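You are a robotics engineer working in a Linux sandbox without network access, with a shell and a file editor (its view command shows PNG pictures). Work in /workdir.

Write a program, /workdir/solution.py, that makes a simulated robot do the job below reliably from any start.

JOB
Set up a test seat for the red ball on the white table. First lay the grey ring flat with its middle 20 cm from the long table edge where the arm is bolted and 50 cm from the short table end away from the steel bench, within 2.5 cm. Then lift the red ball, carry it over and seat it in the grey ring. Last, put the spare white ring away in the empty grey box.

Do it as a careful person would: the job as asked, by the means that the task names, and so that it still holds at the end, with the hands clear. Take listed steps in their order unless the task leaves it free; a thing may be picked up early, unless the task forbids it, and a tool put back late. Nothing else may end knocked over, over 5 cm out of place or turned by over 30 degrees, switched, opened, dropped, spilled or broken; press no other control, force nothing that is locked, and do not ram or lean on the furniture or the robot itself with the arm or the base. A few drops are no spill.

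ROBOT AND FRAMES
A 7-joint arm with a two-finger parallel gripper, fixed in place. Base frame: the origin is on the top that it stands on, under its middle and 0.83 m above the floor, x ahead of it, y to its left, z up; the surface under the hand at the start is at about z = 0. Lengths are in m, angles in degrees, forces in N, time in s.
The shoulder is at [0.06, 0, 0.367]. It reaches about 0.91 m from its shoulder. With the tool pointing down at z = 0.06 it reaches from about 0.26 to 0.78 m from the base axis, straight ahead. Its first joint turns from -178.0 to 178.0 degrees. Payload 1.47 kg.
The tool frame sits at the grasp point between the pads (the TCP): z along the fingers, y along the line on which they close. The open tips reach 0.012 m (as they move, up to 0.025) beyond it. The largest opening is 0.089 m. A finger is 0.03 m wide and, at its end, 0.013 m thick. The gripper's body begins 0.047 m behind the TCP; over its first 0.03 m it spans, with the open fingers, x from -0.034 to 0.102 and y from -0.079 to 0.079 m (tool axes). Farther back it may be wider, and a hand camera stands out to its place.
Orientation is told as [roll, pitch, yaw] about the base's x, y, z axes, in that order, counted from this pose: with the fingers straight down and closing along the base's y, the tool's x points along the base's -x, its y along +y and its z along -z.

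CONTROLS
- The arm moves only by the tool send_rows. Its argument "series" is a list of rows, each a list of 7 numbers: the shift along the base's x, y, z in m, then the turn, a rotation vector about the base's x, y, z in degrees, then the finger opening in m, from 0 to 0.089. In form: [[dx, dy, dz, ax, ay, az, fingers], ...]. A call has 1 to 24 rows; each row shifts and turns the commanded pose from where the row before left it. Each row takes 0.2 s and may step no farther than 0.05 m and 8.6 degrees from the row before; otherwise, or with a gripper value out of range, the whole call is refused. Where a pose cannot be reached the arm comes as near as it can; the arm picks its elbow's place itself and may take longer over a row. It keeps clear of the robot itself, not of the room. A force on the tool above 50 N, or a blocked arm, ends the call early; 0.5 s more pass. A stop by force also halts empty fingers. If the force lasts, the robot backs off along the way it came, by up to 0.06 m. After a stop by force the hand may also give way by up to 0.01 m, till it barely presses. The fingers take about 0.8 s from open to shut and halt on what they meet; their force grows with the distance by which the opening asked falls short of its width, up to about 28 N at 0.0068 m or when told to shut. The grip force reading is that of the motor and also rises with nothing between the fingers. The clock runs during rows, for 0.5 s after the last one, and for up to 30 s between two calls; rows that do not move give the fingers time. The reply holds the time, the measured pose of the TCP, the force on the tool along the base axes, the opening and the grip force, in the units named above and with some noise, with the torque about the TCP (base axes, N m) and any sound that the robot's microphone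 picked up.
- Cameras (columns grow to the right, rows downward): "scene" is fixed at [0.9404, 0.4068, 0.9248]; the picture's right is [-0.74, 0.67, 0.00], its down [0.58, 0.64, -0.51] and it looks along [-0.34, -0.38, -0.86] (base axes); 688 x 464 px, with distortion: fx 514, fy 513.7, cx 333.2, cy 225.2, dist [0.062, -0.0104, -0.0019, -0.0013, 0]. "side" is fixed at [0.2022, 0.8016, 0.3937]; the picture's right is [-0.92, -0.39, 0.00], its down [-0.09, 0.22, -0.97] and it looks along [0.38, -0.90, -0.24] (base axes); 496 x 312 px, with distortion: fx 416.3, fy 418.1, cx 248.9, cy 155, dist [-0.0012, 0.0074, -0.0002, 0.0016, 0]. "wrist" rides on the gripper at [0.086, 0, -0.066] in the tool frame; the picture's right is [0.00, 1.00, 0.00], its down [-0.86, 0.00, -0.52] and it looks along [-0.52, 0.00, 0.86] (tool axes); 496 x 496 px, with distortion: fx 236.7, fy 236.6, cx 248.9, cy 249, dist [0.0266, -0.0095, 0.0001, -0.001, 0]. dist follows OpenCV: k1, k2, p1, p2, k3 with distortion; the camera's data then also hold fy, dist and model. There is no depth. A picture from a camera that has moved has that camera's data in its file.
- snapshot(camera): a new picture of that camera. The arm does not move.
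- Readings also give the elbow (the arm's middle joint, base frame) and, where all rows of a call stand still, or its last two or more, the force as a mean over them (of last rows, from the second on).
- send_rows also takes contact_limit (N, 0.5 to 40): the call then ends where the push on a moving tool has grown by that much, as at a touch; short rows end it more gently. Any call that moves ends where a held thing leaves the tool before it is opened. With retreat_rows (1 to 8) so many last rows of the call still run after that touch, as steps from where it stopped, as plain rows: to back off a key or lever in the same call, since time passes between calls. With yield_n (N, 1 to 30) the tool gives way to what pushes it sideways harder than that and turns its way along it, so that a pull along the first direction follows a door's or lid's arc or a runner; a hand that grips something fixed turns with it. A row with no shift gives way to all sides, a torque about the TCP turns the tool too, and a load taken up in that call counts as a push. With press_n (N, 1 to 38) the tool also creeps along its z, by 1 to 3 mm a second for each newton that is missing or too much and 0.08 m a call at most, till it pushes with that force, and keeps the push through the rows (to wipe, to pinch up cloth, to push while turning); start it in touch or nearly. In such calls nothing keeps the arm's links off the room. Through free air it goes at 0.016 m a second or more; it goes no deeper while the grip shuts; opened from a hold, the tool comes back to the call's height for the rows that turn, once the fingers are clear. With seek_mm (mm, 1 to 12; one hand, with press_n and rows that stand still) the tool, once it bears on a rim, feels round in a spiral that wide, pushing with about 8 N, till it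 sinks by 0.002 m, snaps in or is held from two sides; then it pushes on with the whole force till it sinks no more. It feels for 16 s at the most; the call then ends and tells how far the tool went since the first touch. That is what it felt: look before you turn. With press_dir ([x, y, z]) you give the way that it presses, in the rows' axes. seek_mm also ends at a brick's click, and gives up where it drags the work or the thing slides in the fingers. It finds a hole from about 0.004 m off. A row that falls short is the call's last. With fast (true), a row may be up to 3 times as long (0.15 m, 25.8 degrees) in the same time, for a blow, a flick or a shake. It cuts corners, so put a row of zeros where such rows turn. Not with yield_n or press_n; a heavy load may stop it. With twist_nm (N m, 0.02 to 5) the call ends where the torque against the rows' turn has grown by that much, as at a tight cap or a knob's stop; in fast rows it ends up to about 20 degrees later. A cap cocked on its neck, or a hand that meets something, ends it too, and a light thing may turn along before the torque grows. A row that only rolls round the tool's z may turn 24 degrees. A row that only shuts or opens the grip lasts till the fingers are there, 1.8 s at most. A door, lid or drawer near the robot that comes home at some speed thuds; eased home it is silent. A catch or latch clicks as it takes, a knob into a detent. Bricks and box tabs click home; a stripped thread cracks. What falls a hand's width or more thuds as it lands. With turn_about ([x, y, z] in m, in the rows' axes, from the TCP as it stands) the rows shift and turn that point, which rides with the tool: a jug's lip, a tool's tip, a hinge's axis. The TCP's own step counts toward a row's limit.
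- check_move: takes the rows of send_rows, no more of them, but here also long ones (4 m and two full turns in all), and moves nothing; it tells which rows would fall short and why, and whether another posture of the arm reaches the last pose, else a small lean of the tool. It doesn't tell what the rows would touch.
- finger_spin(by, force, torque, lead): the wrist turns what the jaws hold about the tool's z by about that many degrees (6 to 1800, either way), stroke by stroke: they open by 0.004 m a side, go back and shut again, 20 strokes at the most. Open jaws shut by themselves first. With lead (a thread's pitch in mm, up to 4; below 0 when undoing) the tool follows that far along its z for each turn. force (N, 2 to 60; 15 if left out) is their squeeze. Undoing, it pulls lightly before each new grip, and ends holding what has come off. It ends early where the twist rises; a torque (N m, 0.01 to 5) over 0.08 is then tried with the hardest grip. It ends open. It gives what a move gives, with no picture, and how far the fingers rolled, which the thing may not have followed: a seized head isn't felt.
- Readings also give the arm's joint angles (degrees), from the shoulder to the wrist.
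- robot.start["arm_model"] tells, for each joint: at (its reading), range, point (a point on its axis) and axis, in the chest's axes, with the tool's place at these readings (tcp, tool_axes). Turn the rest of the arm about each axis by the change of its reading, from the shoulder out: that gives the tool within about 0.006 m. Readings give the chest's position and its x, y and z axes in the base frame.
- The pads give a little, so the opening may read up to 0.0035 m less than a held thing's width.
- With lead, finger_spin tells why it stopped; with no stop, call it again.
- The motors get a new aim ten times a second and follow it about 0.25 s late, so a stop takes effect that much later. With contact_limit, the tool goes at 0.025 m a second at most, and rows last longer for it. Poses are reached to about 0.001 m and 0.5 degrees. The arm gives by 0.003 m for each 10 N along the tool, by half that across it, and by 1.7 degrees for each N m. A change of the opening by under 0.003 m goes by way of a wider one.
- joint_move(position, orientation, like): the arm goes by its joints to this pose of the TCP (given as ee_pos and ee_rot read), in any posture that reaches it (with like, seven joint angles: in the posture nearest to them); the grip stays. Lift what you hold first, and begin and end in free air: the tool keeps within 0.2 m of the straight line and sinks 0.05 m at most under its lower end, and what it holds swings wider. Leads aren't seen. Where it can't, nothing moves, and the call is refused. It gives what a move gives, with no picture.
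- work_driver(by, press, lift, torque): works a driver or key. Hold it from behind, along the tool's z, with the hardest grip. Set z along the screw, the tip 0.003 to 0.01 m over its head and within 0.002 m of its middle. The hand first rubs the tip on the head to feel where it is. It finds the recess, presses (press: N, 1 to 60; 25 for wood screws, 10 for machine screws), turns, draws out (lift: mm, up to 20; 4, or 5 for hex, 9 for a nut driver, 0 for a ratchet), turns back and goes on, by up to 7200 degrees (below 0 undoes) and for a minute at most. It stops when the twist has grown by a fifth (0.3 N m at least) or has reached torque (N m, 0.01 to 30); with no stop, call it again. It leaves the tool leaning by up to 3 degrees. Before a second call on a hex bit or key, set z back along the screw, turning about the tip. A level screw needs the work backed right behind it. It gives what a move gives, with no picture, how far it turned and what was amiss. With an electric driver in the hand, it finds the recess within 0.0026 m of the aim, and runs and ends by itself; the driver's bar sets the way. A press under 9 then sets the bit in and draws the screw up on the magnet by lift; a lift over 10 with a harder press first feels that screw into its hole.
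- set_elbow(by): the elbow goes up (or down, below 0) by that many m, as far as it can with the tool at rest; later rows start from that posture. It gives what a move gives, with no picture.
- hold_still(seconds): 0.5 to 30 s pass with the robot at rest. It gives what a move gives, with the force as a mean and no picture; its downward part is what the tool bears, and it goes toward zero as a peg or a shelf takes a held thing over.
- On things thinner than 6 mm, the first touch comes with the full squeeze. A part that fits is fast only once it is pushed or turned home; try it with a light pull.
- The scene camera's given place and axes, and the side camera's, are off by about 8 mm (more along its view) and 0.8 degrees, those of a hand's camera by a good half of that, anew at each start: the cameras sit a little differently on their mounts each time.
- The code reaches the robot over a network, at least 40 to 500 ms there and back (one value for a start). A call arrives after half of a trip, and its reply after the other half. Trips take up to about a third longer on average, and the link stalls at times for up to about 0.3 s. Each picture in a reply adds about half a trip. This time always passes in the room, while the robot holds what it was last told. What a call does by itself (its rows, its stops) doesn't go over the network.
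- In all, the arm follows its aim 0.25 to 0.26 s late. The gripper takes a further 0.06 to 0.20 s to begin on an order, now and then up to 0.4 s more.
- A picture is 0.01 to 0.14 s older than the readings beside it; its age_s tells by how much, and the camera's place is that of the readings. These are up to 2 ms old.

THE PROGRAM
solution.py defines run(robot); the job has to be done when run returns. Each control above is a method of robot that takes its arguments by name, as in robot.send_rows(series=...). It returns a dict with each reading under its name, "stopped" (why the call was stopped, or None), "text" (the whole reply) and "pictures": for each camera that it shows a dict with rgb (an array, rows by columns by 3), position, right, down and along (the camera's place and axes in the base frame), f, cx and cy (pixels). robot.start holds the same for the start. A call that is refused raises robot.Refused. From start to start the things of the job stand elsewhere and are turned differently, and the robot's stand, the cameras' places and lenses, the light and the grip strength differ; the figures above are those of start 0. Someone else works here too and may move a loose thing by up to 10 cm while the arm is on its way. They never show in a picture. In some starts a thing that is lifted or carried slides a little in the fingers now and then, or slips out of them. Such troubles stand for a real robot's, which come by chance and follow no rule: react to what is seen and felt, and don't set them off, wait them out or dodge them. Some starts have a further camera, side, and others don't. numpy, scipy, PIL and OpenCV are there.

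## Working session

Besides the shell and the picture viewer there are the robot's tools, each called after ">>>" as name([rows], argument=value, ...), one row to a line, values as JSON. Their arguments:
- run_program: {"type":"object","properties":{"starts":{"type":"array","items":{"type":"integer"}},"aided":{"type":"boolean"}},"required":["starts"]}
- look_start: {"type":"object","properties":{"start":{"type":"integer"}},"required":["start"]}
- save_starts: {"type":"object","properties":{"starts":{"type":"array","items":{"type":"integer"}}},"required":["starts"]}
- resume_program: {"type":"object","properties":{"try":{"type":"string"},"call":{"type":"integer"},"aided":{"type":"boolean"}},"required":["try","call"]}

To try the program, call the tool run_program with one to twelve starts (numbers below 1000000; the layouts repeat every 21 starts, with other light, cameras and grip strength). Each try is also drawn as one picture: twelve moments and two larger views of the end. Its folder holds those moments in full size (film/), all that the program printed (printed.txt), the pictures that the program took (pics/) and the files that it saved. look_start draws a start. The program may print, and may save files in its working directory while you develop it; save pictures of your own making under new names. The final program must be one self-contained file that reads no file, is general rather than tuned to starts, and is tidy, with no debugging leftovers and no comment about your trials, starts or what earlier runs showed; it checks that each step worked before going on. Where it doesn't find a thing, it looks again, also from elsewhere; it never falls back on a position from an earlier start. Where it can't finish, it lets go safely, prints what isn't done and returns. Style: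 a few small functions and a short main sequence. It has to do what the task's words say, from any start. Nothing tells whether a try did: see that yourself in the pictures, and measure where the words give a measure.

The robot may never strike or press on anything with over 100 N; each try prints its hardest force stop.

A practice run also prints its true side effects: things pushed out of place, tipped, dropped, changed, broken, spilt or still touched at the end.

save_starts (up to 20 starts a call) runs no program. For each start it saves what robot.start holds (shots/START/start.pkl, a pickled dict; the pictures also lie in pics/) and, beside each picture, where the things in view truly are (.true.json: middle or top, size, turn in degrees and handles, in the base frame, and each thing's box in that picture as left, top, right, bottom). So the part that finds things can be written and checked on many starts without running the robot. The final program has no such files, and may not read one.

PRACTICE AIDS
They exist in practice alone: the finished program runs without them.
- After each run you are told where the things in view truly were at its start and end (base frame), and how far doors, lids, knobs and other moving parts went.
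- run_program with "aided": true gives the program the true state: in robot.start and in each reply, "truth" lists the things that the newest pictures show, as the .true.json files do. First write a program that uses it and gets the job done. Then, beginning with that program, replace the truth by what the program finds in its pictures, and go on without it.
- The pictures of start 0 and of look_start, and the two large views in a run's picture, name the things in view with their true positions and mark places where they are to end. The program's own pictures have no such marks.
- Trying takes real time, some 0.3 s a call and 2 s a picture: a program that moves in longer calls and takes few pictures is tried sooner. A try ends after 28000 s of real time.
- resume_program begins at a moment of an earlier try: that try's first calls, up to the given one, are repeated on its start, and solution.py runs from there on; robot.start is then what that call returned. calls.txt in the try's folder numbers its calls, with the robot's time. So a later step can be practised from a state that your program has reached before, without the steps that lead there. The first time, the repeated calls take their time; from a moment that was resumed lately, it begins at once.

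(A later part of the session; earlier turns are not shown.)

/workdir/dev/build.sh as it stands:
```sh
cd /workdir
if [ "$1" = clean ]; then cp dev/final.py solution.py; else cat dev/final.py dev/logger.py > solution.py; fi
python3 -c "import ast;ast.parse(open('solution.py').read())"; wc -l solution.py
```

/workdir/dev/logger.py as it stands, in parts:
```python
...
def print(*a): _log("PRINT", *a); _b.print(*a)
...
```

```bash
cd /workdir && sed -n 380,760p dev/final.py
```

```text
def find_table(views):
    """The long edge by the arm and the end ahead, which has bare floor beyond it (infinite till seen)."""
    points, outward = map(np.vstack, zip(*map(drop_offs, views)))
    edge = max((best_line(points, outward, heading(degrees), 0.03, 0.35) for degrees in range(360)), key=len)
    if len(edge) < 150:
        return None
    along = np.linalg.svd(edge - edge.mean(0), full_matrices=False)[2][0]
    along *= np.sign(along[0])
    foot = edge.mean(0) - (edge.mean(0) @ along) * along
    end = best_line(points, outward, along, 0.6, 1.6)
    return Table(foot, np.array([along, -foot / norm(foot), UP]), np.median(end @ along) if len(end) > 30 else np.inf)


def find_clutter(views, table):
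    """Points low over the table that some view shows before a colour other than red, and none before bare table."""
    points = table.point(lattice([(0, table.end), (0, 0.5), (0.008, 0.072)], 0.008))
    coloured, plain = np.zeros((2, len(points)), bool)
    for view in views:
        rgb = view.colours(points)
        counts = view.shows(points) & table.covers(view.on_level(points, 0.0)) & (rgb.max(-1) > 0.2 * view.white)
        red, green, blue = rgb.T
        coloured |= counts & (saturation(rgb) > 0.35) & ((red < blue) | (red - green < green - blue))
        plain |= counts & view.like_table(rgb)
    return points[coloured & ~plain]


# ---------------------------------------------------------------- what is known

class Scene:
    """The table and the things on it, as the wrist camera has last shown them."""

    def __init__(self, arm):
        self.arm, self.mount, self.things = arm, np.zeros(6), {}
        self.table = self.goal = self.clutter = None

    def view(self):
        return View(self.arm.robot.snapshot(camera="wrist")["pictures"]["wrist"], self.mount)

    def view_from(self, table, viewpoint):
        *measures, yaw, tilt = viewpoint
        yaw += np.degrees(np.arctan2(table.frame[0, 1], table.frame[0, 0]))
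        self.arm.grip(OPEN)
        self.arm.move(pose_for(CAMERA, table.point(measures), yaw, tilt))
        if abs(self.arm.state["joint angles"][2]) > 15:
            self.arm.unwind(self.arm.pose())
        return self.view()

    def survey(self):
        """Find the table's edge from high up, then measure the table and its clutter from nearer by."""
        views, table = [], None
        for yaw in (0, 45, -45):
            self.arm.unwind(pose_for(CAMERA, 0.49 * heading(yaw) + 0.52 * UP, yaw, 31))
            views.append(self.view())
            if table := find_table(views):
                break
        for count, viewpoint in enumerate(VIEWPOINTS if table else [], 1):
            views.append(self.view_from(table, viewpoint))
            if count >= 4:
                self.mount = calibrate(views)
                table = find_table(views) or table
                if np.isfinite(table.end):
                    break
        else:
            raise Trouble("the table's edges were not found")
        self.table, self.goal = table, table.point([table.end - FROM_END, FROM_EDGE, RING_H / 2])
        self.clutter = find_clutter(views, table)

    def sightings(self, view, least_free=0.55):
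        """The rings and the ball in a view. A ball over the grey ring's last place is taken to hide that ring."""
        found = find_rings(view) | find_ball(view, least_free)
        if BALL in found and GREY in self.things:
            seated = view.on_level(found[BALL], SEATED_Z)
            if all(distance(seated, ring) < RING_R for ring in (self.things[GREY], found.get(GREY, seated))):
                found |= {BALL: seated, GREY: self.things[GREY]}
        return {name: place for name, place in found.items() if self.table.covers(place)}

    def review(self):
        """Look the table over till every thing has been seen, trusting the steepest sight of each."""
        slants = {}
        for count, viewpoint in enumerate(VIEWPOINTS, 1):
            view = self.view_from(self.table, viewpoint)
            found = self.sightings(view) | ({} if BOX in slants else find_box(view, self.table))
            for name, place in found.items():
                slant = distance(place, view.origin) / view.origin[2]
                if slant < slants.get(name, 0.9):
                    slants[name], self.things[name] = slant, place
            if count >= 2 and len(slants) == 4:
                break

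    def recheck(self, name, expected):
        """Look from where the hand is for one thing, and tell whether it was seen near the expected place."""
        view = self.view()
        found = find_box(view, self.table) if name == BOX else self.sightings(view, least_free=0.2)
        seen = name in found and distance(found[name], expected) < 0.15
        if seen:
            self.things[name] = found[name]
        return seen

    def place_of(self, name):
        if name not in self.things:
            raise Trouble(f"the {name} was not found")
        return self.things[name]

    def near(self, name, place, within):
        return name in self.things and place is not None and distance(self.things[name], place) < within

    def box_frame(self):
        turn = self.place_of(BOX)[3]
        return self.things[BOX][:3] * [1, 1, 0], np.array([heading(turn), heading(turn + 90), UP])

    def obstacles(self, place, target=None):
        """Points on all that stands round a place, but for the thing to be gripped and the ring under a ball."""
        parts = [faces(STAND, 0.008), self.clutter]
        if BOX in self.things:
            middle, frame = self.box_frame()
            parts.append(middle + faces([*zip(-BOX_HALF, BOX_HALF), (0, BOX_H)], 0.005, count=2) @ frame)
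        for name, radius in RADIUS.items():
            if name in self.things and name != target and not (target == BALL and self.near(name, place, RING_R)):
                parts += [circle(self.things[name] + UP * height, radius)
                          for height in ((0, 0.01, 0.018) if name == BALL else (RING_H / 2,))]
        points = np.vstack(parts)
        return points[distance(points, place) < 0.25]

    def free_place(self):
        """The nearest bare spot of the table that is out of the job's way."""
        spots = self.table.point(lattice([(0.35, 0.7), (0.07, 0.25), (0, 0)], 0.02))
        for spot in sorted(spots, key=lambda spot: distance(spot, self.arm.pose())):
            if distance(np.vstack([self.obstacles(spot), circle(self.goal, RING_R)]), spot).min() > 0.06:
                return spot
        raise Trouble("there is no free spot on the table")

    def ring_laid(self):
        return self.near(GREY, self.goal, 0.015)

    def ball_seated(self):
        return self.near(BALL, self.things.get(GREY), 0.009)

    def ring_stowed(self):
        if WHITE not in self.things or BOX not in self.things:
            return False
        middle, frame = self.box_frame()
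        return np.all(np.abs(frame[:2] @ (self.things[WHITE] - middle)) < BOX_HALF)


# ---------------------------------------------------------------- choosing poses

def tip_reach(opening):
    """How far the fingertips stand out beyond the tool's origin."""
    return np.sqrt(0.055 ** 2 - (opening / 2 - 0.009) ** 2) - 0.0297


def grip_point(name, tilt):
    """Where a thing's middle is to be in the tool frame, so that the tips just clear what it lies on."""
    sin, cos = np.sin(np.radians(tilt)), np.cos(np.radians(tilt))
    x, below = (0.0, 0.013) if name == BALL else (-0.01 * np.clip(tilt / 20, -1, 1), 0.003)
    return np.array([x, 0, tip_reach(2 * RADIUS[name]) - (below - 0.015 * abs(sin) - x * sin) / cos])


def hand_blocks(name, hold):
    """The low and high corners of blocks, in the half y > 0 of the tool frame, that hand and load sweep through."""
    radius = RADIUS[name]
    side = radius + 0.007 if hold else READY / 2
    blocks = [(-0.016, 0.016, radius, side + 0.013, tip_reach(2 * radius)), (-0.015, 0.015, 0, side + 0.022, -0.012),
              (-0.012, 0.012, 0, side + 0.034, -0.03), (-0.008, 0.008, 0, 0.086, -0.043),
              (-0.027, 0.027, 0, 0.05, -0.045), (-0.037, 0.037, 0, 0.05, -0.08),
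              (-0.057, 0, 0, 0.02, -0.079), (0, 0.112, 0, 0.014, -0.059)]
    if hold:
        depth = radius if name == BALL else RING_H / 2 + radius * abs(np.sin(np.radians(hold.tilt)))
        blocks.append((hold.point[0] - radius, hold.point[0] + radius, 0, radius, hold.point[2] + depth))
    back, front, inner, outer, tip = np.transpose(blocks)
    return np.c_[back, inner, 0 * tip - 0.3], np.c_[front, outer, tip]


def clearance(obstacles, pose, blocks):
    local = (obstacles - pose[:3]) @ axes(*pose[3:])
    local[:, 1] = np.abs(local[:, 1])
    return min(norm(local - local.clip(low, high), axis=1).min(initial=1.0) for low, high in zip(*blocks))


def stretch(pose):
    """How far the arm has to span from the shoulder to the wrist."""
    along = axes(*pose[3:])[:, 2]
    way = SHOULDER - pose[:3] + 0.247 * along
    return np.hypot(norm(np.cross(way, along)) - 0.076, way @ along)


def choose_pose(scene, name, options):
    """Of the options (cost, pose), the cheapest that the arm reaches with ease and with room round the hand."""
    arm, ranked = scene.arm, []
    obstacles, blocks = scene.obstacles(options[len(options) // 2][1][:3], name), hand_blocks(name, arm.hold)
    for cost, pose in options:
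        span = min(stretch(pose), stretch(lifted(pose)))
        if span > 0.15 and stretch(pose) < 0.642 and (room := clearance(obstacles, pose, blocks)) > 0.004:
            failures = sum(norm((pose - stop) / [0.15, 0.15, 0.15, 25, 12]) < 1 for stop in arm.stopped_at)
            ranked.append((cost + 10 * max(1 - room / 0.022, 0) ** 2 + 30 * max(0.22 - span, 0) + 3 * failures, pose))
    for _, pose in sorted(ranked, key=lambda option: option[0])[:40]:
        if arm.reaches(lifted(pose), pose):
            return pose
    raise Trouble(f"there is no clear way for the hand with the {name}")


def plan_grip(scene, name):
    place = scene.place_of(name)
    return choose_pose(scene, name, [
        (abs(tilt) / 10 + abs(turn) / 90, pose_for(grip_point(name, tilt), place, bearing(place) + turn, tilt))
        for tilt, turn in itertools.product(range(-25, 41, 5), range(-105, 106, 15))])


def plan_put(scene, place):
    """A pose that brings the held thing's middle to a place: a ring level, the ball from straight above."""
    hold = scene.arm.hold
    level = 0 if hold.name == BALL else hold.tilt
    return choose_pose(scene, hold.name, [
        (abs(lean) / 2 + abs(turn) / 90, pose_for(hold.point, place, bearing(place) + turn, level + lean))
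        for lean, turn in itertools.product(range(-15, 16, 5), range(-105, 106, 15))])


def plan_stow(scene):
    """A pose with the held ring on the floor of the box, or as near to it as the arm reaches."""
    hold, (middle, frame) = scene.arm.hold, scene.box_frame()
    places = middle + lattice([(-0.03, 0.03), (-0.06, 0.06), (0.008, 0.058)], 0.01) @ frame + BOX_FLOOR * UP
    return choose_pose(scene, hold.name, [
        (abs(tilt - hold.tilt) / 30 + 250 * place[2] + 10 * distance(place, middle),
         pose_for(hold.point, place, bearing(place), tilt))
        for place, tilt in itertools.product(places, range(5, 46, 5))])


# ---------------------------------------------------------------- handling

def close_in(scene, name, plan):
    """Come down toward the pose planned for a thing, and plan anew whenever it is seen to have moved."""
    arm = scene.arm
    for _ in range(8):
        place, pose, seen = scene.place_of(name), plan(), False
        for height, guard in ((LIFT, {}), (LIFT / 2, {"contact_limit": 4})):
            arm.move(lifted(pose, height), **guard)
            seen |= scene.recheck(name, place)
            if distance(scene.things[name], place) > 0.007:
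                break
        else:
            if seen:
                return pose + np.r_[(scene.things[name] - place)[:2], 0, 0, 0]
            del scene.things[name]
            raise Trouble(f"the {name} is not where it was")
        arm.rise()
    raise Trouble(f"the {name} keeps moving")


def face_box(scene):
    """Carry the load to where the camera has the whole box in sight, till the box is seen to stand still."""
    for _ in range(6):
        rim = scene.place_of(BOX)[:3]
        camera = rim - 0.14 * heading(bearing(rim)) + 0.18 * UP
        scene.arm.move(pose_for(CAMERA, camera, bearing(rim), 45))
        if not scene.recheck(BOX, rim):
            raise Trouble(f"the {BOX} is not where it was")
        if scene.near(BOX, rim, 0.01):
            return
    raise Trouble(f"the {BOX} keeps moving")


def pick(scene, name):
    arm = scene.arm
    arm.grip(READY)
    pose = close_in(scene, name, lambda: plan_grip(scene, name))
    arm.move(pose, contact_limit=4)
    arm.grip(0.0)
    del scene.things[name]
    if abs(arm.state["width"] - 2 * RADIUS[name]) > 0.005:
        arm.grip(READY)
        raise Trouble(f"the fingers did not close on the {name}")
    arm.hold = Hold(name, grip_point(name, pose[4]), pose[4])
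    arm.move(lifted(pose))


def set_down(scene, pose, slack=0.008):
    """Lower the held thing till it touches, which may be later if it has slid, let go and see where it lies."""
    arm, hold = scene.arm, scene.arm.hold
    arm.move(lifted(pose, 0.025), contact_limit=4)
    arm.move(backed(pose, -slack), touch_ends=True, contact_limit=2)
    arm.let_go()
    arm.move(lifted(pose))
    scene.recheck(hold.name, pose[:3])


def lay(scene, spot):
    """Set the held thing on a spot of the table, if that is still free."""
    name = scene.arm.hold.name
    pose = plan_put(scene, np.r_[spot[:2], BALL_R if name == BALL else RING_H / 2])
    scene.arm.move(lifted(pose))
    for other, place in scene.sightings(scene.view()).items():
        if other != name and distance(place, spot) < 0.048:
            scene.things[other] = place
            raise Trouble(f"the {other} is in the way")
    set_down(scene, pose)


def clear_hand(scene):
    """Back away from the table, and set down whatever is still in the fingers."""
    scene.arm.rise()
    if scene.arm.hold:
        lay(scene, scene.free_place())


def give_up_hold(scene):
    """Leave the hand empty and raised, if need be by lowering its load right where it is."""
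    arm = scene.arm
    with contextlib.suppress(Trouble, arm.robot.Refused):
        clear_hand(scene)
    if arm.hold:
        with contextlib.suppress(Trouble, arm.robot.Refused):
            arm.move(arm.pose() * [1, 1, 0, 1, 1], contact_limit=3)
    if arm.hold:
        arm.let_go()
    with contextlib.suppress(Trouble, arm.robot.Refused):
        arm.rise()


# ---------------------------------------------------------------- the job

def lay_ring(scene):
    for name in (BALL, WHITE):
        if scene.near(name, scene.goal, 0.055) or scene.near(name, scene.place_of(GREY), RING_R):
            pick(scene, name)
            lay(scene, scene.free_place())
    pick(scene, GREY)
    lay(scene, scene.goal)


def seat_ball(scene):
    def plan_seat():
        if not scene.ring_laid():
            raise Trouble(f"the {GREY} has left its place")
        return plan_put(scene, np.r_[scene.things[GREY][:2], SEATED_Z])

    pick(scene, BALL)
    set_down(scene, close_in(scene, GREY, plan_seat))


def stow_ring(scene):
    scene.place_of(BOX)
    pick(scene, WHITE)
    face_box(scene)
    pose = plan_stow(scene)
    scene.arm.move(lifted(pose))
    set_down(scene, pose, slack=0.0)


STEPS = [(lay_ring, Scene.ring_laid, "the grey ring does not lie at its place"),
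         (seat_ball, Scene.ball_seated, "the red ball is not seated in the grey ring"),
         (stow_ring, Scene.ring_stowed, "the white ring is not in the grey box")]


def run(robot):
    scene = Scene(Arm(robot))
    for _ in range(ROUNDS):
        try:
            clear_hand(scene)
            if scene.table is None:
                scene.survey()
            scene.review()
            steps_left = [step for step, done, _ in STEPS if not done(scene)]
            if not steps_left:
                print("All three steps are done and checked.")
                return
            steps_left[0](scene)
        except (Trouble, robot.Refused) as trouble:
            print(f"Looking again, because {trouble}.")
    give_up_hold(scene)
    print("Not done:", "; ".join(fault for _, done, fault in STEPS if not done(scene)) or "the last check")
```

```bash
cd /workdir && sed -i 's/+ 250 \* place\[2\] +/+ 400 * place[2] +/' dev/final.py && grep -n "400 \* place" dev/final.py && sh dev/build.sh
```

```text
604:        (abs(tilt - hold.tilt) / 30 + 400 * place[2] + 10 * distance(place, middle),
776 solution.py
```

>>> run_program(starts=[56,57,58,59,60,61,62,67,72])

```text
start 56: the program ran to its end; ended at 224 s after 90 calls; force stops 0; side effects: none; picture: runs/010_start56/film.png
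truly, at the start (base frame, m): ball seat middle [0.849, -0.02, 0.004], turned 39.0 degrees; front strip of the white table top [0.27, 0.03, 0.0], turned 180.0 degrees; test ball middle [0.416, 0.014, 0.019], turned -6.0 degrees; grey ball seat top [0.849, -0.02, 0.005], turned 39.0 degrees; ball seat middle [0.226, -0.037, 0.004], turned 52.0 degrees; spare box top [0.905, -0.172, 0.004], turned 75.0 degrees; hose fitting middle [0.44, -0.21, 0.016], turned -157.0 degrees; hose fitting middle [0.5, -0.21, 0.016], turned 180.0 degrees; hose fitting middle [0.44, -0.25, 0.016], turned -111.0 degrees; test ball middle [0.28, -0.18, 0.023], turned 180.0 degrees; hose fitting middle [0.5, -0.25, 0.016], turned -134.0 degrees; parts box middle [0.47, -0.27, 0.03], turned 179.0 degrees; slot nut middle [0.61, -0.21, 0.008], turned -157.0 degrees; hose fitting middle [0.44, -0.29, 0.016], turned -65.0 degrees; hose fitting middle [0.5, -0.29, 0.016], turned -88.0 degrees; slot nut middle [0.61, -0.25, 0.008], turned -111.0 degrees
truly, at the end (base frame, m): ball seat middle [0.5, -0.045, 0.004], turned 37.0 degrees; front strip of the white table top [0.27, 0.03, 0.0], turned 180.0 degrees; test ball middle [0.5, -0.045, 0.024], turned -14.0 degrees; grey ball seat top [0.5, -0.045, 0.005], turned 37.0 degrees; ball seat middle [0.892, -0.17, 0.008], turned 35.0 degrees; spare box top [0.905, -0.172, 0.004], turned 75.0 degrees; test ball middle [0.28, -0.18, 0.023], turned 180.0 degrees; hose fitting middle [0.44, -0.21, 0.016], turned -157.0 degrees; hose fitting middle [0.5, -0.21, 0.016], turned 180.0 degrees; test ball middle [0.22, -0.18, 0.023], turned 180.0 degrees; hose fitting middle [0.44, -0.25, 0.016], turned -111.0 degrees; hose fitting middle [0.5, -0.25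, 0.016], turned -134.0 degrees; parts box middle [0.47, -0.27, 0.03], turned 179.0 degrees; ball tray middle [0.22, -0.21, 0.005], turned 180.0 degrees; test ball middle [0.16, -0.18, 0.023], turned 180.0 degrees; hose fitting middle [0.44, -0.29, 0.016], turned -65.0 degrees
All three steps are done and checked.

start 57: the program ran to its end; ended at 202 s after 87 calls; force stops 0; side effects: none; picture: runs/010_start57/film.png
truly, at the start (base frame, m): ball seat middle [0.483, 0.346, 0.004], turned 108.0 degrees; front strip of the white table top [0.205, 0.177, 0.0], turned -135.0 degrees; test ball middle [0.295, 0.204, 0.019], turned 25.0 degrees; grey ball seat top [0.483, 0.346, 0.005], turned 108.0 degrees; ball seat middle [0.18, 0.28, 0.004], turned -169.0 degrees; spare box top [0.721, 0.482, 0.004], turned -61.0 degrees; hose fitting middle [0.495, 0.127, 0.016], turned -112.0 degrees; test ball middle [0.361, 0.035, 0.023], turned -135.0 degrees; hose fitting middle [0.537, 0.17, 0.016], turned -135.0 degrees; hose fitting middle [0.523, 0.099, 0.016], turned -66.0 degrees; parts box middle [0.559, 0.106, 0.03], turned -136.0 degrees; hose fitting middle [0.566, 0.142, 0.016], turned -89.0 degrees; hose fitting middle [0.552, 0.071, 0.016], turned -20.0 degrees; test ball middle [0.318, -0.007, 0.023], turned -135.0 degrees; hose fitting middle [0.594, 0.113, 0.016], turned -43.0 degrees; hose fitting middle [0.58, 0.043, 0.016], turned 26.0 degrees
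truly, at the end (base frame, m): ball seat middle [0.415, 0.293, 0.004], turned 110.0 degrees; front strip of the white table top [0.205, 0.177, 0.0], turned -135.0 degrees; test ball middle [0.415, 0.293, 0.024], turned 23.0 degrees; grey ball seat top [0.415, 0.293, 0.005], turned 110.0 degrees; ball seat middle [0.676, 0.458, 0.008], turned 161.0 degrees; spare box top [0.721, 0.482, 0.004], turned -61.0 degrees; test ball middle [0.361, 0.035, 0.023], turned -135.0 degrees; hose fitting middle [0.495, 0.127, 0.016], turned -112.0 degrees; hose fitting middle [0.537, 0.17, 0.016], turned -135.0 degrees; test ball middle [0.318, -0.007, 0.023], turned -135.0 degrees; hose fitting middle [0.523, 0.099, 0.016], turned -66.0 degrees; hose fitting middle [0.566, 0.142, 0.016], turned -89.0 degrees; parts box middle [0.559, 0.106, 0.03], turned -136.0 degrees; test ball middle [0.276, -0.049, 0.023], turned -135.0 degrees; ball tray middle [0.339, -0.028, 0.005], turned -135.0 degrees; hose fitting middle [0.552, 0.071, 0.016], turned -20.0 degrees
All three steps are done and checked.

start 58: the program ran to its end; ended at 212 s after 87 calls; force stops 0; side effects: none; picture: runs/010_start58/film.png
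truly, at the start (base frame, m): ball seat middle [0.399, 0.386, 0.004], turned -24.0 degrees; front strip of the white table top [0.24, 0.212, 0.0], turned -135.0 degrees; test ball middle [0.187, 0.281, 0.019], turned 21.0 degrees; grey ball seat top [0.399, 0.386, 0.005], turned -24.0 degrees; ball seat middle [0.33, 0.435, 0.004], turned -27.0 degrees; spare box top [0.588, 0.47, 0.004], turned 21.0 degrees; test ball middle [0.354, 0.028, 0.023], turned -135.0 degrees; test ball middle [0.396, 0.071, 0.023], turned -135.0 degrees; test ball middle [0.311, -0.014, 0.023], turned -135.0 degrees; ball tray middle [0.375, 0.007, 0.005], turned -135.0 degrees; puck middle [0.226, -0.099, 0.014], turned -135.0 degrees; puck middle [0.269, -0.141, 0.014], turned 13.0 degrees; hose fitting middle [0.53, 0.163, 0.016], turned -112.0 degrees; hose fitting middle [0.559, 0.134, 0.016], turned -66.0 degrees; cross screwdriver middle [0.537, -0.113, 0.015], turned -129.0 degrees; puck middle [0.311, -0.184, 0.014], turned 161.0 degrees
truly, at the end (base frame, m): ball seat middle [0.451, 0.326, 0.004], turned -34.0 degrees; front strip of the white table top [0.24, 0.212, 0.0], turned -135.0 degrees; test ball middle [0.451, 0.326, 0.024], turned -4.0 degrees; grey ball seat top [0.451, 0.326, 0.005], turned -34.0 degrees; ball seat middle [0.589, 0.469, 0.008], turned -43.0 degrees; spare box top [0.588, 0.47, 0.004], turned 21.0 degrees; test ball middle [0.396, 0.071, 0.023], turned -135.0 degrees; test ball middle [0.354, 0.028, 0.023], turned -135.0 degrees; hose fitting middle [0.53, 0.163, 0.016], turned -112.0 degrees; test ball middle [0.311, -0.014, 0.023], turned -135.0 degrees; ball tray middle [0.375, 0.007, 0.005], turned -135.0 degrees; hose fitting middle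 [0.573, 0.205, 0.016], turned -135.0 degrees; hose fitting middle [0.559, 0.134, 0.016], turned -66.0 degrees; parts box middle [0.594, 0.141, 0.03], turned -136.0 degrees; hose fitting middle [0.601, 0.177, 0.016], turned -89.0 degrees; hose fitting middle [0.587, 0.106, 0.016], turned -20.0 degrees
All three steps are done and checked.

start 59: the program ran to its end; ended at 295 s after 120 calls; force stops 0; side effects: none; picture: runs/010_start59/film.png
truly, at the start (base frame, m): ball seat middle [0.655, -0.122, 0.004], turned 90.0 degrees; front strip of the white table top [0.32, -0.02, 0.0], turned 180.0 degrees; test ball middle [0.3, -0.139, 0.019], turned 90.0 degrees; grey ball seat top [0.655, -0.122, 0.005], turned 90.0 degrees; ball seat middle [0.277, 0.01, 0.004], turned -123.0 degrees; spare box top [0.895, -0.099, 0.004], turned 3.0 degrees
truly, at the end (base frame, m): ball seat middle [0.551, -0.086, 0.004], turned 122.0 degrees; front strip of the white table top [0.32, -0.02, 0.0], turned 180.0 degrees; test ball middle [0.551, -0.086, 0.024], turned 140.0 degrees; grey ball seat top [0.551, -0.086, 0.005], turned 122.0 degrees; ball seat middle [0.898, -0.091, 0.008], turned -31.0 degrees; spare box top [0.896, -0.099, 0.004], turned 3.0 degrees; test ball middle [0.33, -0.23, 0.023], turned 180.0 degrees; test ball middle [0.27, -0.23, 0.023], turned 180.0 degrees; hose fitting middle [0.49, -0.26, 0.016], turned -157.0 degrees; test ball middle [0.21, -0.23, 0.023], turned 180.0 degrees; ball tray middle [0.27, -0.26, 0.005], turned 180.0 degrees; hose fitting middle [0.55, -0.26, 0.016], turned 180.0 degrees; hose fitting middle [0.49, -0.3, 0.016], turned -111.0 degrees; parts box middle [0.52, -0.32, 0.03], turned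 179.0 degrees; hose fitting middle [0.55, -0.3, 0.016], turned -134.0 degrees; hose fitting middle [0.49, -0.34, 0.016], turned -65.0 degrees
Looking again, because the white ring slipped out of the fingers.
Looking again, because the white ring slipped out of the fingers.
All three steps are done and checked.

start 60: the program ran to its end; ended at 183 s after 85 calls; force stops 0; side effects: none; picture: runs/010_start60/film.png
truly, at the start (base frame, m): ball seat middle [0.732, -0.151, 0.004], turned 23.0 degrees; front strip of the white table top [0.32, -0.02, 0.0], turned -180.0 degrees; test ball middle [0.207, -0.07, 0.019], turned -24.0 degrees; grey ball seat top [0.732, -0.151, 0.005], turned 23.0 degrees; ball seat middle [0.534, 0.073, 0.004], turned 68.0 degrees; spare box top [0.92, -0.089, 0.004], turned -131.0 degrees
truly, at the end (base frame, m): ball seat middle [0.545, -0.089, 0.004], turned -60.0 degrees; front strip of the white table top [0.32, -0.02, 0.0], turned -180.0 degrees; test ball middle [0.545, -0.089, 0.024], turned -9.0 degrees; grey ball seat top [0.545, -0.089, 0.005], turned -60.0 degrees; ball seat middle [0.904, -0.07, 0.008], turned 38.0 degrees; spare box top [0.92, -0.089, 0.004], turned -131.0 degrees; test ball middle [0.33, -0.23, 0.023], turned -180.0 degrees; test ball middle [0.27, -0.23, 0.023], turned -180.0 degrees; hose fitting middle [0.49, -0.26, 0.016], turned -157.0 degrees; test ball middle [0.21, -0.23, 0.023], turned -180.0 degrees; ball tray middle [0.27, -0.26, 0.005], turned -180.0 degrees; hose fitting middle [0.55, -0.26, 0.016], turned -180.0 degrees; hose fitting middle [0.49, -0.3, 0.016], turned -111.0 degrees; parts box middle [0.52, -0.32, 0.03], turned 179.0 degrees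; hose fitting middle [0.55, -0.3, 0.016], turned -134.0 degrees; hose fitting middle [0.49, -0.34, 0.016], turned -65.0 degrees
Looking again, because the grey ring slipped out of the fingers.
All three steps are done and checked.

start 61: the program ran to its end; ended at 212 s after 101 calls; force stops 0; side effects: none; picture: runs/010_start61/film.png
truly, at the start (base frame, m): ball seat middle [0.437, -0.39, 0.004], turned 74.0 degrees; front strip of the white table top [0.212, -0.17, 0.0], turned 135.0 degrees; test ball middle [0.208, -0.12, 0.019], turned -147.0 degrees; grey ball seat top [0.437, -0.39, 0.005], turned 74.0 degrees; ball seat middle [0.389, -0.443, 0.004], turned 86.0 degrees; spare box top [0.613, -0.651, 0.004], turned -17.0 degrees; test ball middle [0.071, -0.325, 0.023], turned 135.0 degrees; test ball middle [0.028, -0.283, 0.023], turned 135.0 degrees; hose fitting middle [0.163, -0.46, 0.016], turned 158.0 degrees
truly, at the end (base frame, m): ball seat middle [0.325, -0.381, 0.004], turned 53.0 degrees; front strip of the white table top [0.212, -0.17, 0.0], turned 135.0 degrees; test ball middle [0.325, -0.381, 0.024], turned -161.0 degrees; grey ball seat top [0.325, -0.381, 0.005], turned 53.0 degrees; ball seat middle [0.639, -0.651, 0.008], turned 85.0 degrees; spare box top [0.613, -0.651, 0.004], turned -17.0 degrees; test ball middle [0.071, -0.325, 0.023], turned 135.0 degrees; hose fitting middle [0.163, -0.46, 0.016], turned 158.0 degrees; test ball middle [0.028, -0.283, 0.023], turned 135.0 degrees; hose fitting middle [0.205, -0.502, 0.016], turned 135.0 degrees; hose fitting middle [0.134, -0.488, 0.016], turned -156.0 degrees; hose fitting middle [0.177, -0.53, 0.016], turned -179.0 degrees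; parts box middle [0.141, -0.523, 0.03], turned 134.0 degrees; test ball middle [-0.014, -0.24, 0.023], turned 135.0 degrees; ball tray middle [0.007, -0.304, 0.005], turned 135.0 degrees; hose fitting middle [0.106, -0.516, 0.016], turned -110.0 degrees
Looking again, because stopped in row 4: the force on the tool changed by as much as was asked; the commanded pose now lies on the row's line, as far along as the tool got.
All three steps are done and checked.

start 62: the program ran to its end; ended at 200 s after 92 calls; force stops 0; side effects: none; picture: runs/010_start62/film.png
truly, at the start (base frame, m): ball seat middle [0.501, 0.139, 0.004], turned 144.0 degrees; front strip of the white table top [0.32, 0.03, 0.0], turned 180.0 degrees; test ball middle [0.263, 0.047, 0.019], turned -103.0 degrees; grey ball seat top [0.501, 0.139, 0.005], turned 144.0 degrees; ball seat middle [0.621, -0.068, 0.004], turned -162.0 degrees; spare box top [0.871, -0.084, 0.004], turned 174.0 degrees; test ball middle [0.33, -0.18, 0.023], turned 180.0 degrees; hose fitting middle [0.49, -0.21, 0.016], turned -157.0 degrees; hose fitting middle [0.55, -0.21, 0.016], turned 180.0 degrees; test ball middle [0.27, -0.18, 0.023], turned 180.0 degrees; hose fitting middle [0.49, -0.25, 0.016], turned -111.0 degrees; hose fitting middle [0.55, -0.25, 0.016], turned -134.0 degrees; parts box middle [0.52, -0.27, 0.03], turned 179.0 degrees; ball tray middle [0.27, -0.21, 0.005], turned 180.0 degrees; test ball middle [0.21, -0.18, 0.023], turned 180.0 degrees; hose fitting middle [0.49, -0.29, 0.016], turned -65.0 degrees
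truly, at the end (base frame, m): ball seat middle [0.548, -0.039, 0.004], turned 126.0 degrees; front strip of the white table top [0.32, 0.03, 0.0], turned 180.0 degrees; test ball middle [0.548, -0.039, 0.024], turned -119.0 degrees; grey ball seat top [0.548, -0.039, 0.005], turned 126.0 degrees; ball seat middle [0.879, -0.087, 0.008], turned -133.0 degrees; spare box top [0.871, -0.084, 0.004], turned 174.0 degrees; test ball middle [0.33, -0.18, 0.023], turned 180.0 degrees; test ball middle [0.27, -0.18, 0.023], turned 180.0 degrees; hose fitting middle [0.49, -0.21, 0.016], turned -157.0 degrees; test ball middle [0.21, -0.18, 0.023], turned 180.0 degrees; ball tray middle [0.27, -0.21, 0.005], turned 180.0 degrees; hose fitting middle [0.55, -0.21, 0.016], turned 180.0 degrees; hose fitting middle [0.49, -0.25, 0.016], turned -111.0 degrees; parts box middle [0.52, -0.27, 0.03], turned 179.0 degrees; hose fitting middle [0.55, -0.25, 0.016], turned -134.0 degrees; hose fitting middle [0.49, -0.29, 0.016], turned -65.0 degrees
All three steps are done and checked.

start 67: the program ran to its end; ended at 209 s after 87 calls; force stops 0; side effects: none; picture: runs/010_start67/film.png
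truly, at the start (base frame, m): ball seat middle [0.332, 0.376, 0.004], turned 157.0 degrees; front strip of the white table top [0.24, 0.212, 0.0], turned -135.0 degrees; test ball middle [0.25, 0.087, 0.019], turned 66.0 degrees; grey ball seat top [0.332, 0.376, 0.005], turned 157.0 degrees; ball seat middle [0.153, 0.259, 0.004], turned -30.0 degrees; spare box top [0.66, 0.55, 0.004], turned 136.0 degrees; test ball middle [0.354, 0.028, 0.023], turned -135.0 degrees; test ball middle [0.396, 0.071, 0.023], turned -135.0 degrees; test ball middle [0.311, -0.014, 0.023], turned -135.0 degrees; ball tray middle [0.375, 0.007, 0.005], turned -135.0 degrees; puck middle [0.269, -0.141, 0.014], turned 13.0 degrees; puck middle [0.226, -0.099, 0.014], turned -135.0 degrees; cross screwdriver middle [0.537, -0.113, 0.015], turned -129.0 degrees; hose fitting middle [0.53, 0.163, 0.016], turned -112.0 degrees; hose fitting middle [0.559, 0.134, 0.016], turned -66.0 degrees; puck middle [0.311, -0.184, 0.014], turned 161.0 degrees
truly, at the end (base frame, m): ball seat middle [0.449, 0.328, 0.004], turned 143.0 degrees; front strip of the white table top [0.24, 0.212, 0.0], turned -135.0 degrees; test ball middle [0.449, 0.328, 0.024], turned 80.0 degrees; grey ball seat top [0.449, 0.328, 0.005], turned 143.0 degrees; ball seat middle [0.621, 0.512, 0.008], turned -63.0 degrees; spare box top [0.66, 0.55, 0.004], turned 136.0 degrees; test ball middle [0.396, 0.071, 0.023], turned -135.0 degrees; test ball middle [0.354, 0.028, 0.023], turned -135.0 degrees; hose fitting middle [0.53, 0.163, 0.016], turned -112.0 degrees; test ball middle [0.311, -0.014, 0.023], turned -135.0 degrees; ball tray middle [0.375, 0.007, 0.005], turned -135.0 degrees; hose fitting middle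 [0.573, 0.205, 0.016], turned -135.0 degrees; hose fitting middle [0.559, 0.134, 0.016], turned -66.0 degrees; parts box middle [0.594, 0.142, 0.03], turned -136.0 degrees; hose fitting middle [0.601, 0.177, 0.016], turned -89.0 degrees; hose fitting middle [0.587, 0.106, 0.016], turned -20.0 degrees
All three steps are done and checked.

start 72: the program ran to its end; ended at 195 s after 91 calls; force stops 0; side effects: none; picture: runs/010_start72/film.png
truly, at the start (base frame, m): ball seat middle [0.26, -0.429, 0.004], turned -14.0 degrees; front strip of the white table top [0.212, -0.24, 0.0], turned 135.0 degrees; test ball middle [0.239, -0.181, 0.019], turned 156.0 degrees; grey ball seat top [0.26, -0.429, 0.005], turned -14.0 degrees; ball seat middle [0.221, -0.092, 0.004], turned -23.0 degrees; spare box top [0.52, -0.731, 0.004], turned 161.0 degrees; test ball middle [0.071, -0.396, 0.023], turned 135.0 degrees; test ball middle [0.028, -0.354, 0.023], turned 135.0 degrees; hose fitting middle [0.163, -0.53, 0.016], turned 158.0 degrees; hose fitting middle [0.134, -0.559, 0.016], turned -156.0 degrees; hose fitting middle [0.205, -0.573, 0.016], turned 135.0 degrees; ball tray middle [0.007, -0.375, 0.005], turned 135.0 degrees; parts box middle [0.141, -0.594, 0.03], turned 134.0 degrees; test ball middle [-0.014, -0.311, 0.023], turned 135.0 degrees; hose fitting middle [0.106, -0.587, 0.016], turned -110.0 degrees; hose fitting middle [0.177, -0.601, 0.016], turned -179.0 degrees
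truly, at the end (base frame, m): ball seat middle [0.328, -0.449, 0.004], turned 8.0 degrees; front strip of the white table top [0.212, -0.24, 0.0], turned 135.0 degrees; test ball middle [0.328, -0.449, 0.024], turned 142.0 degrees; grey ball seat top [0.328, -0.449, 0.005], turned 8.0 degrees; ball seat middle [0.552, -0.734, 0.008], turned -42.0 degrees; spare box top [0.52, -0.731, 0.004], turned 161.0 degrees; test ball middle [0.071, -0.396, 0.023], turned 135.0 degrees; test ball middle [0.028, -0.354, 0.023], turned 135.0 degrees; hose fitting middle [0.163, -0.53, 0.016], turned 158.0 degrees; test ball middle [-0.014, -0.311, 0.023], turned 135.0 degrees; ball tray middle [0.007, -0.375, 0.005], turned 135.0 degrees; hose fitting middle [0.205, -0.573, 0.016], turned 135.0 degrees; hose fitting middle [0.134, -0.559, 0.016], turned -156.0 degrees; parts box middle [0.141, -0.594, 0.03], turned 134.0 degrees; hose fitting middle [0.177, -0.601, 0.016], turned -179.0 degrees; hose fitting middle [0.106, -0.587, 0.016], turned -110.0 degrees
All three steps are done and checked.
```

```bash
cd /workdir && grep -n -B14 -A12 "^PRINT Looking" runs/010_start61/log.txt | cut -c1-330; echo; grep -E "^(CHOOSE)" runs/010_*/log.txt | grep white | cut -c1-200
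```

```text
21-FIND_RINGS {'white ring': array([ 0.3884, -0.4435,  0.004 ]), 'grey ring': array([ 0.4369, -0.3909,  0.004 ])} cpu 1.2
22-GRIP 0.089 w0.0886 f0.2 cpu 0.0
23-MOVE t46.0 [  0.278  -0.276   0.329 -45.063  20.   ] err [-0.2  1.6  0.4  0.1  0.1] {} None F[-0.4, 0.0, 0.6] w0.0886 J[-53 -39   0 157   4  42 -10] [] cpu 0.0
24-FIND_RINGS {'white ring': array([ 0.3892, -0.4436,  0.004 ]), 'grey ring': array([ 0.4374, -0.3914,  0.004 ])} cpu 1.1
25-REVIEW {'white ring': array([ 0.3892, -0.4436,  0.004 ]), 'grey ring': array([ 0.4374, -0.3914,  0.004 ]), 'grey box': array([  0.6143,  -0.6537,   0.06  , 163.    ]), 'red ball': array([ 0.2079, -0.1215,  0.019 ])} cpu 6.1
26-GRIP 0.062 w0.062 f0.0 cpu 0.0
27-CHOOSE_POSE grey ring [   0.4374   -0.3914    0.025  -106.0431    0.    ] stretch 0.477 room 0.027 cpu 0.7
28-MOVE t52.6 [   0.437   -0.391    0.115 -106.043    0.   ] err [ 0.6 -0.4  0.9 -0.2  0.1] {} None F[0.3, 0.5, -0.6] w0.062 J[-57  32  11 111 -10  38  67] [] cpu 0.0
29-FIND_RINGS {'white ring': array([ 0.3888, -0.4444,  0.004 ]), 'grey ring': array([ 0.4371, -0.3918,  0.004 ])} cpu 0.3
30-RECHECK grey ring True [ 0.4371 -0.3918  0.004 ] cpu 0.4
31-MOVE t55.5 [   0.437   -0.391    0.07  -106.043    0.   ] err [-0.5 -1.6 -1.  -0.1  0.1] {'contact_limit': 4} None F[0.2, -1.1, 0.6] w0.062 J[-57  39  11 110 -13  33  69] [] cpu 0.0
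32-FIND_RINGS {'white ring': array([ 0.3885, -0.4442,  0.004 ])} cpu 0.2
33-RECHECK grey ring False [ 0.4371 -0.3918  0.004 ] cpu 0.3
34-MOVE t58.5 [   0.437   -0.392    0.025 -106.043    0.   ] err [ 1.   0.6  3.7 -0.1  0.1] {'contact_limit': 4} stopped in row 4: the force on the tool changed by F[-1.0, 0.0, 0.5] w0.062 J[-55  44   9 108 -13  28  69] [] cpu 0.0
35:PRINT Looking again, because stopped in row 4: the force on the tool changed by as much as was asked; the commanded pose now lies on the row's line, as far along as the tool got.
36-MOVE t60.5 [   0.438   -0.391    0.115 -106.1      0.1  ] err [ 0.1  0.7 -0.5  0.   0. ] {} None F[0.4, -0.2, 0.0] w0.062 J[-56  32  11 111 -10  37  67] [] cpu 0.0
37-GRIP 0.089 w0.0887 f0.1 cpu 0.0
38-MOVE t65.2 [  0.539  -0.537   0.319 -45.063  31.   ] err [-0.5  0.3 -0.8 -0.1 -0.1] {} None F[0.0, 0.2, -0.3] w0.0887 J[-68  32  24  90 -18  30   8] [] cpu 0.0
39-UNWIND t66.5 J[-47  30  -2  90   5  30  -7] err [ 0.   0.4 -0.1 -0.1 -0.2] cpu 0.0
40-FIND_RINGS {'white ring': array([ 0.3882, -0.4438,  0.004 ]), 'grey ring': array([ 0.4985, -0.3867,  0.004 ])} cpu 1.1
41-GRIP 0.089 w0.0887 f0.0 cpu 0.0
42-MOVE t75.0 [  0.278  -0.276   0.329 -45.063  20.   ] err [-0.3  0.8 -0.6  0.   0.5] {} None F[-0.5, 0.2, 0.0] w0.0887 J[-50 -39  -2 158   1  41  -8] [] cpu 0.0
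43-FIND_RINGS {'white ring': array([ 0.3889, -0.4437,  0.004 ]), 'grey ring': array([ 0.4989, -0.3864,  0.004 ])} cpu 1.3
44-REVIEW {'white ring': array([ 0.3889, -0.4437,  0.004 ]), 'grey ring': array([ 0.4985, -0.3867,  0.004 ]), 'grey box': array([  0.6145,  -0.6542,   0.06  , 162.    ]), 'red ball': array([ 0.2077, -0.1214,  0.019 ])} cpu 6.3
45-GRIP 0.062 w0.0619 f0.1 cpu 0.0
46-CHOOSE_POSE grey ring [  0.4985  -0.3867   0.025  -41.4118   0.    ] stretch 0.517 room 0.056 cpu 0.6
47-MOVE t81.5 [  0.498  -0.387   0.115 -41.412   0.   ] err [ 0.  -1.  -0.9 -0.2 -0.3] {} None F[-0.3, -0.3, -0.4] w0.0619 J[-42  38   1  99  -1  42   1] [] cpu 0.0

runs/010_start56/log.txt:CHOOSE_POSE white ring [  0.2256  -0.04     0.0291  16.3024 -25.    ] stretch 0.213 room 0.035 cpu 0.3
runs/010_start56/log.txt:CHOOSE_POSE white ring [  0.8569  -0.1635   0.0469 -11.5966  30.    ] stretch 0.641 room 0.008 cpu 8.9
runs/010_start57/log.txt:CHOOSE_POSE white ring [ 0.1797  0.2815  0.025  66.968   0.    ] stretch 0.249 room 0.024 cpu 0.4
runs/010_start57/log.txt:CHOOSE_POSE white ring [ 0.6734  0.4573  0.0323 36.7075 15.    ] stretch 0.638 room 0.005 cpu 13.6
runs/010_start58/log.txt:CHOOSE_POSE white ring [ 0.3318  0.4366  0.025  58.0941  0.    ] stretch 0.448 room 0.063 cpu 0.4
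runs/010_start58/log.txt:CHOOSE_POSE white ring [ 0.589   0.4693  0.0329 41.5747  5.    ] stretch 0.617 room 0.021 cpu 28.7
runs/010_start59/log.txt:CHOOSE_POSE white ring [  0.2757   0.0101   0.028    2.6927 -15.    ] stretch 0.222 room 0.105 cpu 0.4
runs/010_start59/log.txt:CHOOSE_POSE white ring [ 0.7827 -0.086   0.0262  8.2038  5.    ] stretch 0.639 room 0.021 cpu 0.5
runs/010_start59/log.txt:CHOOSE_POSE white ring [ 0.77   -0.085   0.0262 -6.8287  5.    ] stretch 0.626 room 0.029 cpu 0.6
runs/010_start59/log.txt:CHOOSE_POSE white ring [ 0.8763 -0.0881  0.0515 -6.1582 35.    ] stretch 0.637 room 0.010 cpu 6.0
runs/010_start60/log.txt:CHOOSE_POSE white ring [0.5331 0.0739 0.025  8.8771 0.    ] stretch 0.414 room 0.062 cpu 0.4
runs/010_start60/log.txt:CHOOSE_POSE white ring [ 0.885  -0.0675  0.0592 -4.6745 35.    ] stretch 0.641 room 0.011 cpu 6.6
runs/010_start61/log.txt:CHOOSE_POSE white ring [  0.3886  -0.4438   0.025  -53.4831   0.    ] stretch 0.486 room 0.044 cpu 1.2
runs/010_start61/log.txt:CHOOSE_POSE white ring [  0.6109  -0.6239   0.0581 -48.5529  40.    ] stretch 0.638 room 0.012 cpu 6.5
runs/010_start62/log.txt:CHOOSE_POSE white ring [  0.6203  -0.0694   0.025  -37.0574   0.    ] stretch 0.498 room 0.019 cpu 1.6
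runs/010_start62/log.txt:CHOOSE_POSE white ring [ 0.8697 -0.0857  0.0292 -6.0402 35.    ] stretch 0.636 room 0.011 cpu 14.7
runs/010_start67/log.txt:CHOOSE_POSE white ring [  0.1502   0.2583   0.028   70.7576 -15.    ] stretch 0.276 room 0.023 cpu 0.5
runs/010_start67/log.txt:CHOOSE_POSE white ring [ 0.6149  0.5063  0.0332 42.3797 10.    ] stretch 0.642 room 0.006 cpu 12.9
runs/010_start72/log.txt:CHOOSE_POSE white ring [  0.2214  -0.092    0.0287 -29.6967 -20.    ] stretch 0.214 room 0.051 cpu 0.4
runs/010_start72/log.txt:CHOOSE_POSE white ring [  0.5257  -0.6969   0.0609 -56.2471  45.    ] stretch 0.637 room 0.012 cpu 7.2
```

View /workdir/runs/010_start61/film.png

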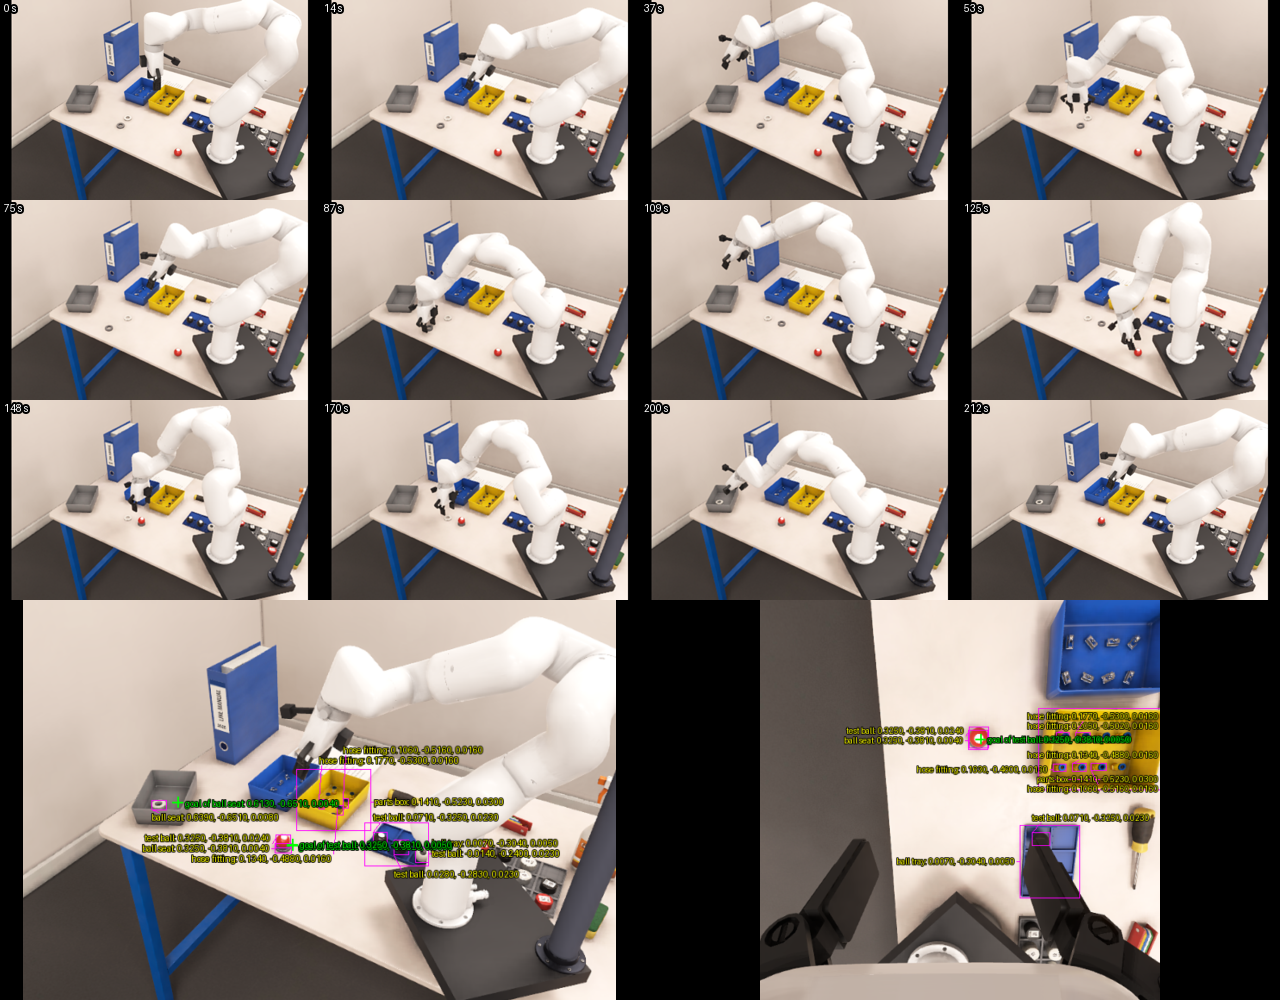

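```bash
cd /workdir && python3 - <<'E'
import glob,re
for f in sorted(glob.glob('runs/0(08|09|10)_*/log.txt'.replace('0(08|09|10)','0[01][089]'))):
    s=[]
    for l in open(f):
        if l.startswith('RECHECK'):
            p=l.split(); s.append(p[1][0]+p[2][0]+('+' if p[3]=='True' else '-'))
        elif l.startswith('GRIP 0.0 '): s.append('G')
        elif l.startswith('GRIP 0.05'): s.append('o')
        elif l.startswith('REVIEW'): s.append('|')
        elif l.startswith('PRINT Look'): s.append('!')
    print(f[5:16],' '.join(s))
E
ls runs/010_start61/pics | head -30; sed -n 1,40p runs/010_start61/calls.txt | cut -c1-120
```

```text
008_start42 | gr+ gr+ G o gr+ | rb+ rb+ G gr+ gr+ o rb+ | wr+ wr+ G ! | wr+ wr+ G gb+ o wr+ |
008_start43 | gr+ gr+ G o gr+ | rb+ rb+ G gr+ gr+ o rb+ | wr+ wr+ G gb+ o wr+ |
009_start44 | gr+ gr+ G o gr+ | rb+ rb+ G gr+ gr+ o rb+ | wr+ wr+ G gb+ o wr+ |
009_start45 | gr+ gr+ G ! | gr+ gr+ G o gr+ | rb+ rb+ G gr+ gr+ o rb+ | wr+ wr+ G gb+ o wr+ |
009_start46 | gr+ gr+ gr+ gr+ G o gr+ | rb+ rb+ G gr+ gr+ o rb+ | wr+ wr+ G gb+ gb+ gb+ gb+ gb+ gb+ gb+ gb+ ! o wr+ | wr+ wr+ G gb+ o wr+ |
009_start47 | gr+ gr+ G o gr+ | rb+ rb+ G gr+ gr+ o rb+ | wr+ wr+ G gb+ o wr+ |
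009_start48 | gr+ gr+ G o gr+ | rb+ rb+ G gr+ gr+ o rb+ | wr+ wr+ G gb+ o wr+ |
009_start49 | gr+ gr+ G o gr+ | rb+ rb+ G gr+ gr+ o rb+ | wr+ wr+ G gb+ o wr+ |
009_start50 | gr+ gr+ G o gr+ | rb+ rb+ G gr+ gr+ o rb+ | wr+ wr+ G gb+ o wr+ |
009_start51 | gr+ gr+ G o gr+ | rb+ rb+ G gr+ gr+ o rb+ | wr+ wr+ G ! o wr+ | wr+ wr+ G gb+ o wr+ |
009_start52 | gr+ gr- G ! | gr+ gr+ G o gr+ | rb+ rb+ G gr+ gr+ o rb+ | wr+ wr+ G ! | wr+ wr+ G gb+ o wr+ |
009_start53 | gr+ gr+ G o gr+ | rb+ rb+ G gr+ gr+ o rb+ | wr+ wr+ G gb+ o wr+ |
009_start54 | gr+ gr+ G o gr+ | rb+ rb+ G gr+ gr+ o rb+ | wr+ wr+ G ! | wr+ wr+ G gb+ o wr+ |
009_start55 | gr+ gr+ G o gr+ | rb+ rb+ G gr+ gr+ o rb+ | wr+ wr+ G ! | wr+ wr+ G gb+ o wr+ |
010_start56 | gr+ gr+ G o gr+ | rb+ rb+ G gr+ gr+ o rb+ | wr+ wr+ G gb+ o wr+ |
010_start57 | gr+ gr+ G o gr+ | rb+ rb+ G gr+ gr+ o rb+ | wr+ wr+ G gb+ o wr+ |
010_start58 | gr+ gr+ G o gr+ | rb+ rb+ G gr+ gr+ o rb+ | wr+ wr+ G gb+ o wr+ |
010_start59 | gr+ gr+ G o gr+ | rb+ rb+ G gr+ gr+ o rb+ | wr+ wr+ G ! | wr+ wr+ G ! | wr+ wr+ G gb+ o wr+ |
010_start60 | gr+ gr+ G ! | rb+ rb+ G gr+ gr+ o rb+ | wr+ wr+ G gb+ o wr+ |
010_start61 | gr+ gr- ! | gr+ gr+ G o gr+ | rb+ rb+ G gr+ gr+ o rb+ | wr+ wr+ G gb+ o wr+ |
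010_start62 | gr+ gr+ gr+ gr+ G o gr+ | rb+ rb+ G gr+ gr+ o rb+ | wr+ wr+ G gb+ o wr+ |
010_start67 | gr+ gr+ G o gr+ | rb+ rb+ G gr+ gr+ o rb+ | wr+ wr+ G gb+ o wr+ |
010_start72 | gr+ gr+ G o gr+ | rb+ rb+ G gr+ gr+ o rb+ | wr+ wr+ G gb+ o wr+ |
000_scene.json
000_scene.png
000_side.json
000_side.png
000_wrist.json
000_wrist.png
002_wrist.json
002_wrist.png
006_wrist.json
006_wrist.png
009_wrist.json
009_wrist.png
013_wrist.json
013_wrist.png
018_wrist.json
018_wrist.png
021_wrist.json
021_wrist.png
024_wrist.json
024_wrist.png
029_wrist.json
029_wrist.png
031_wrist.json
031_wrist.png
039_wrist.json
039_wrist.png
042_wrist.json
042_wrist.png
047_wrist.json
047_wrist.png
1 3.4 s joint_move
2 3.5 s snapshot
3 8.6 s send_rows
4 9.9 s joint_move
5 9.9 s snapshot
6 13.7 s send_rows
7 13.7 s snapshot
8 17.4 s send_rows
9 18.7 s joint_move
10 18.8 s snapshot
11 22.5 s send_rows
12 26.0 s send_rows
13 27.2 s joint_move
14 27.3 s snapshot
15 37.5 s send_rows
16 37.5 s snapshot
17 46.0 s send_rows
18 46.0 s snapshot
19 48.4 s send_rows
20 49.2 s check_move
21 52.6 s send_rows
22 52.7 s snapshot
23 55.5 s send_rows
24 55.6 s snapshot
25 58.5 s send_rows
26 60.5 s send_rows
27 61.6 s send_rows
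28 65.2 s send_rows
29 66.5 s joint_move
30 66.5 s snapshot
31 75.0 s send_rows
32 75.1 s snapshot
33 77.7 s send_rows
34 78.3 s check_move
35 81.5 s send_rows
36 81.6 s snapshot
37 84.4 s send_rows
38 84.4 s snapshot
39 87.3 s send_rows
40 89.0 s send_rows
```

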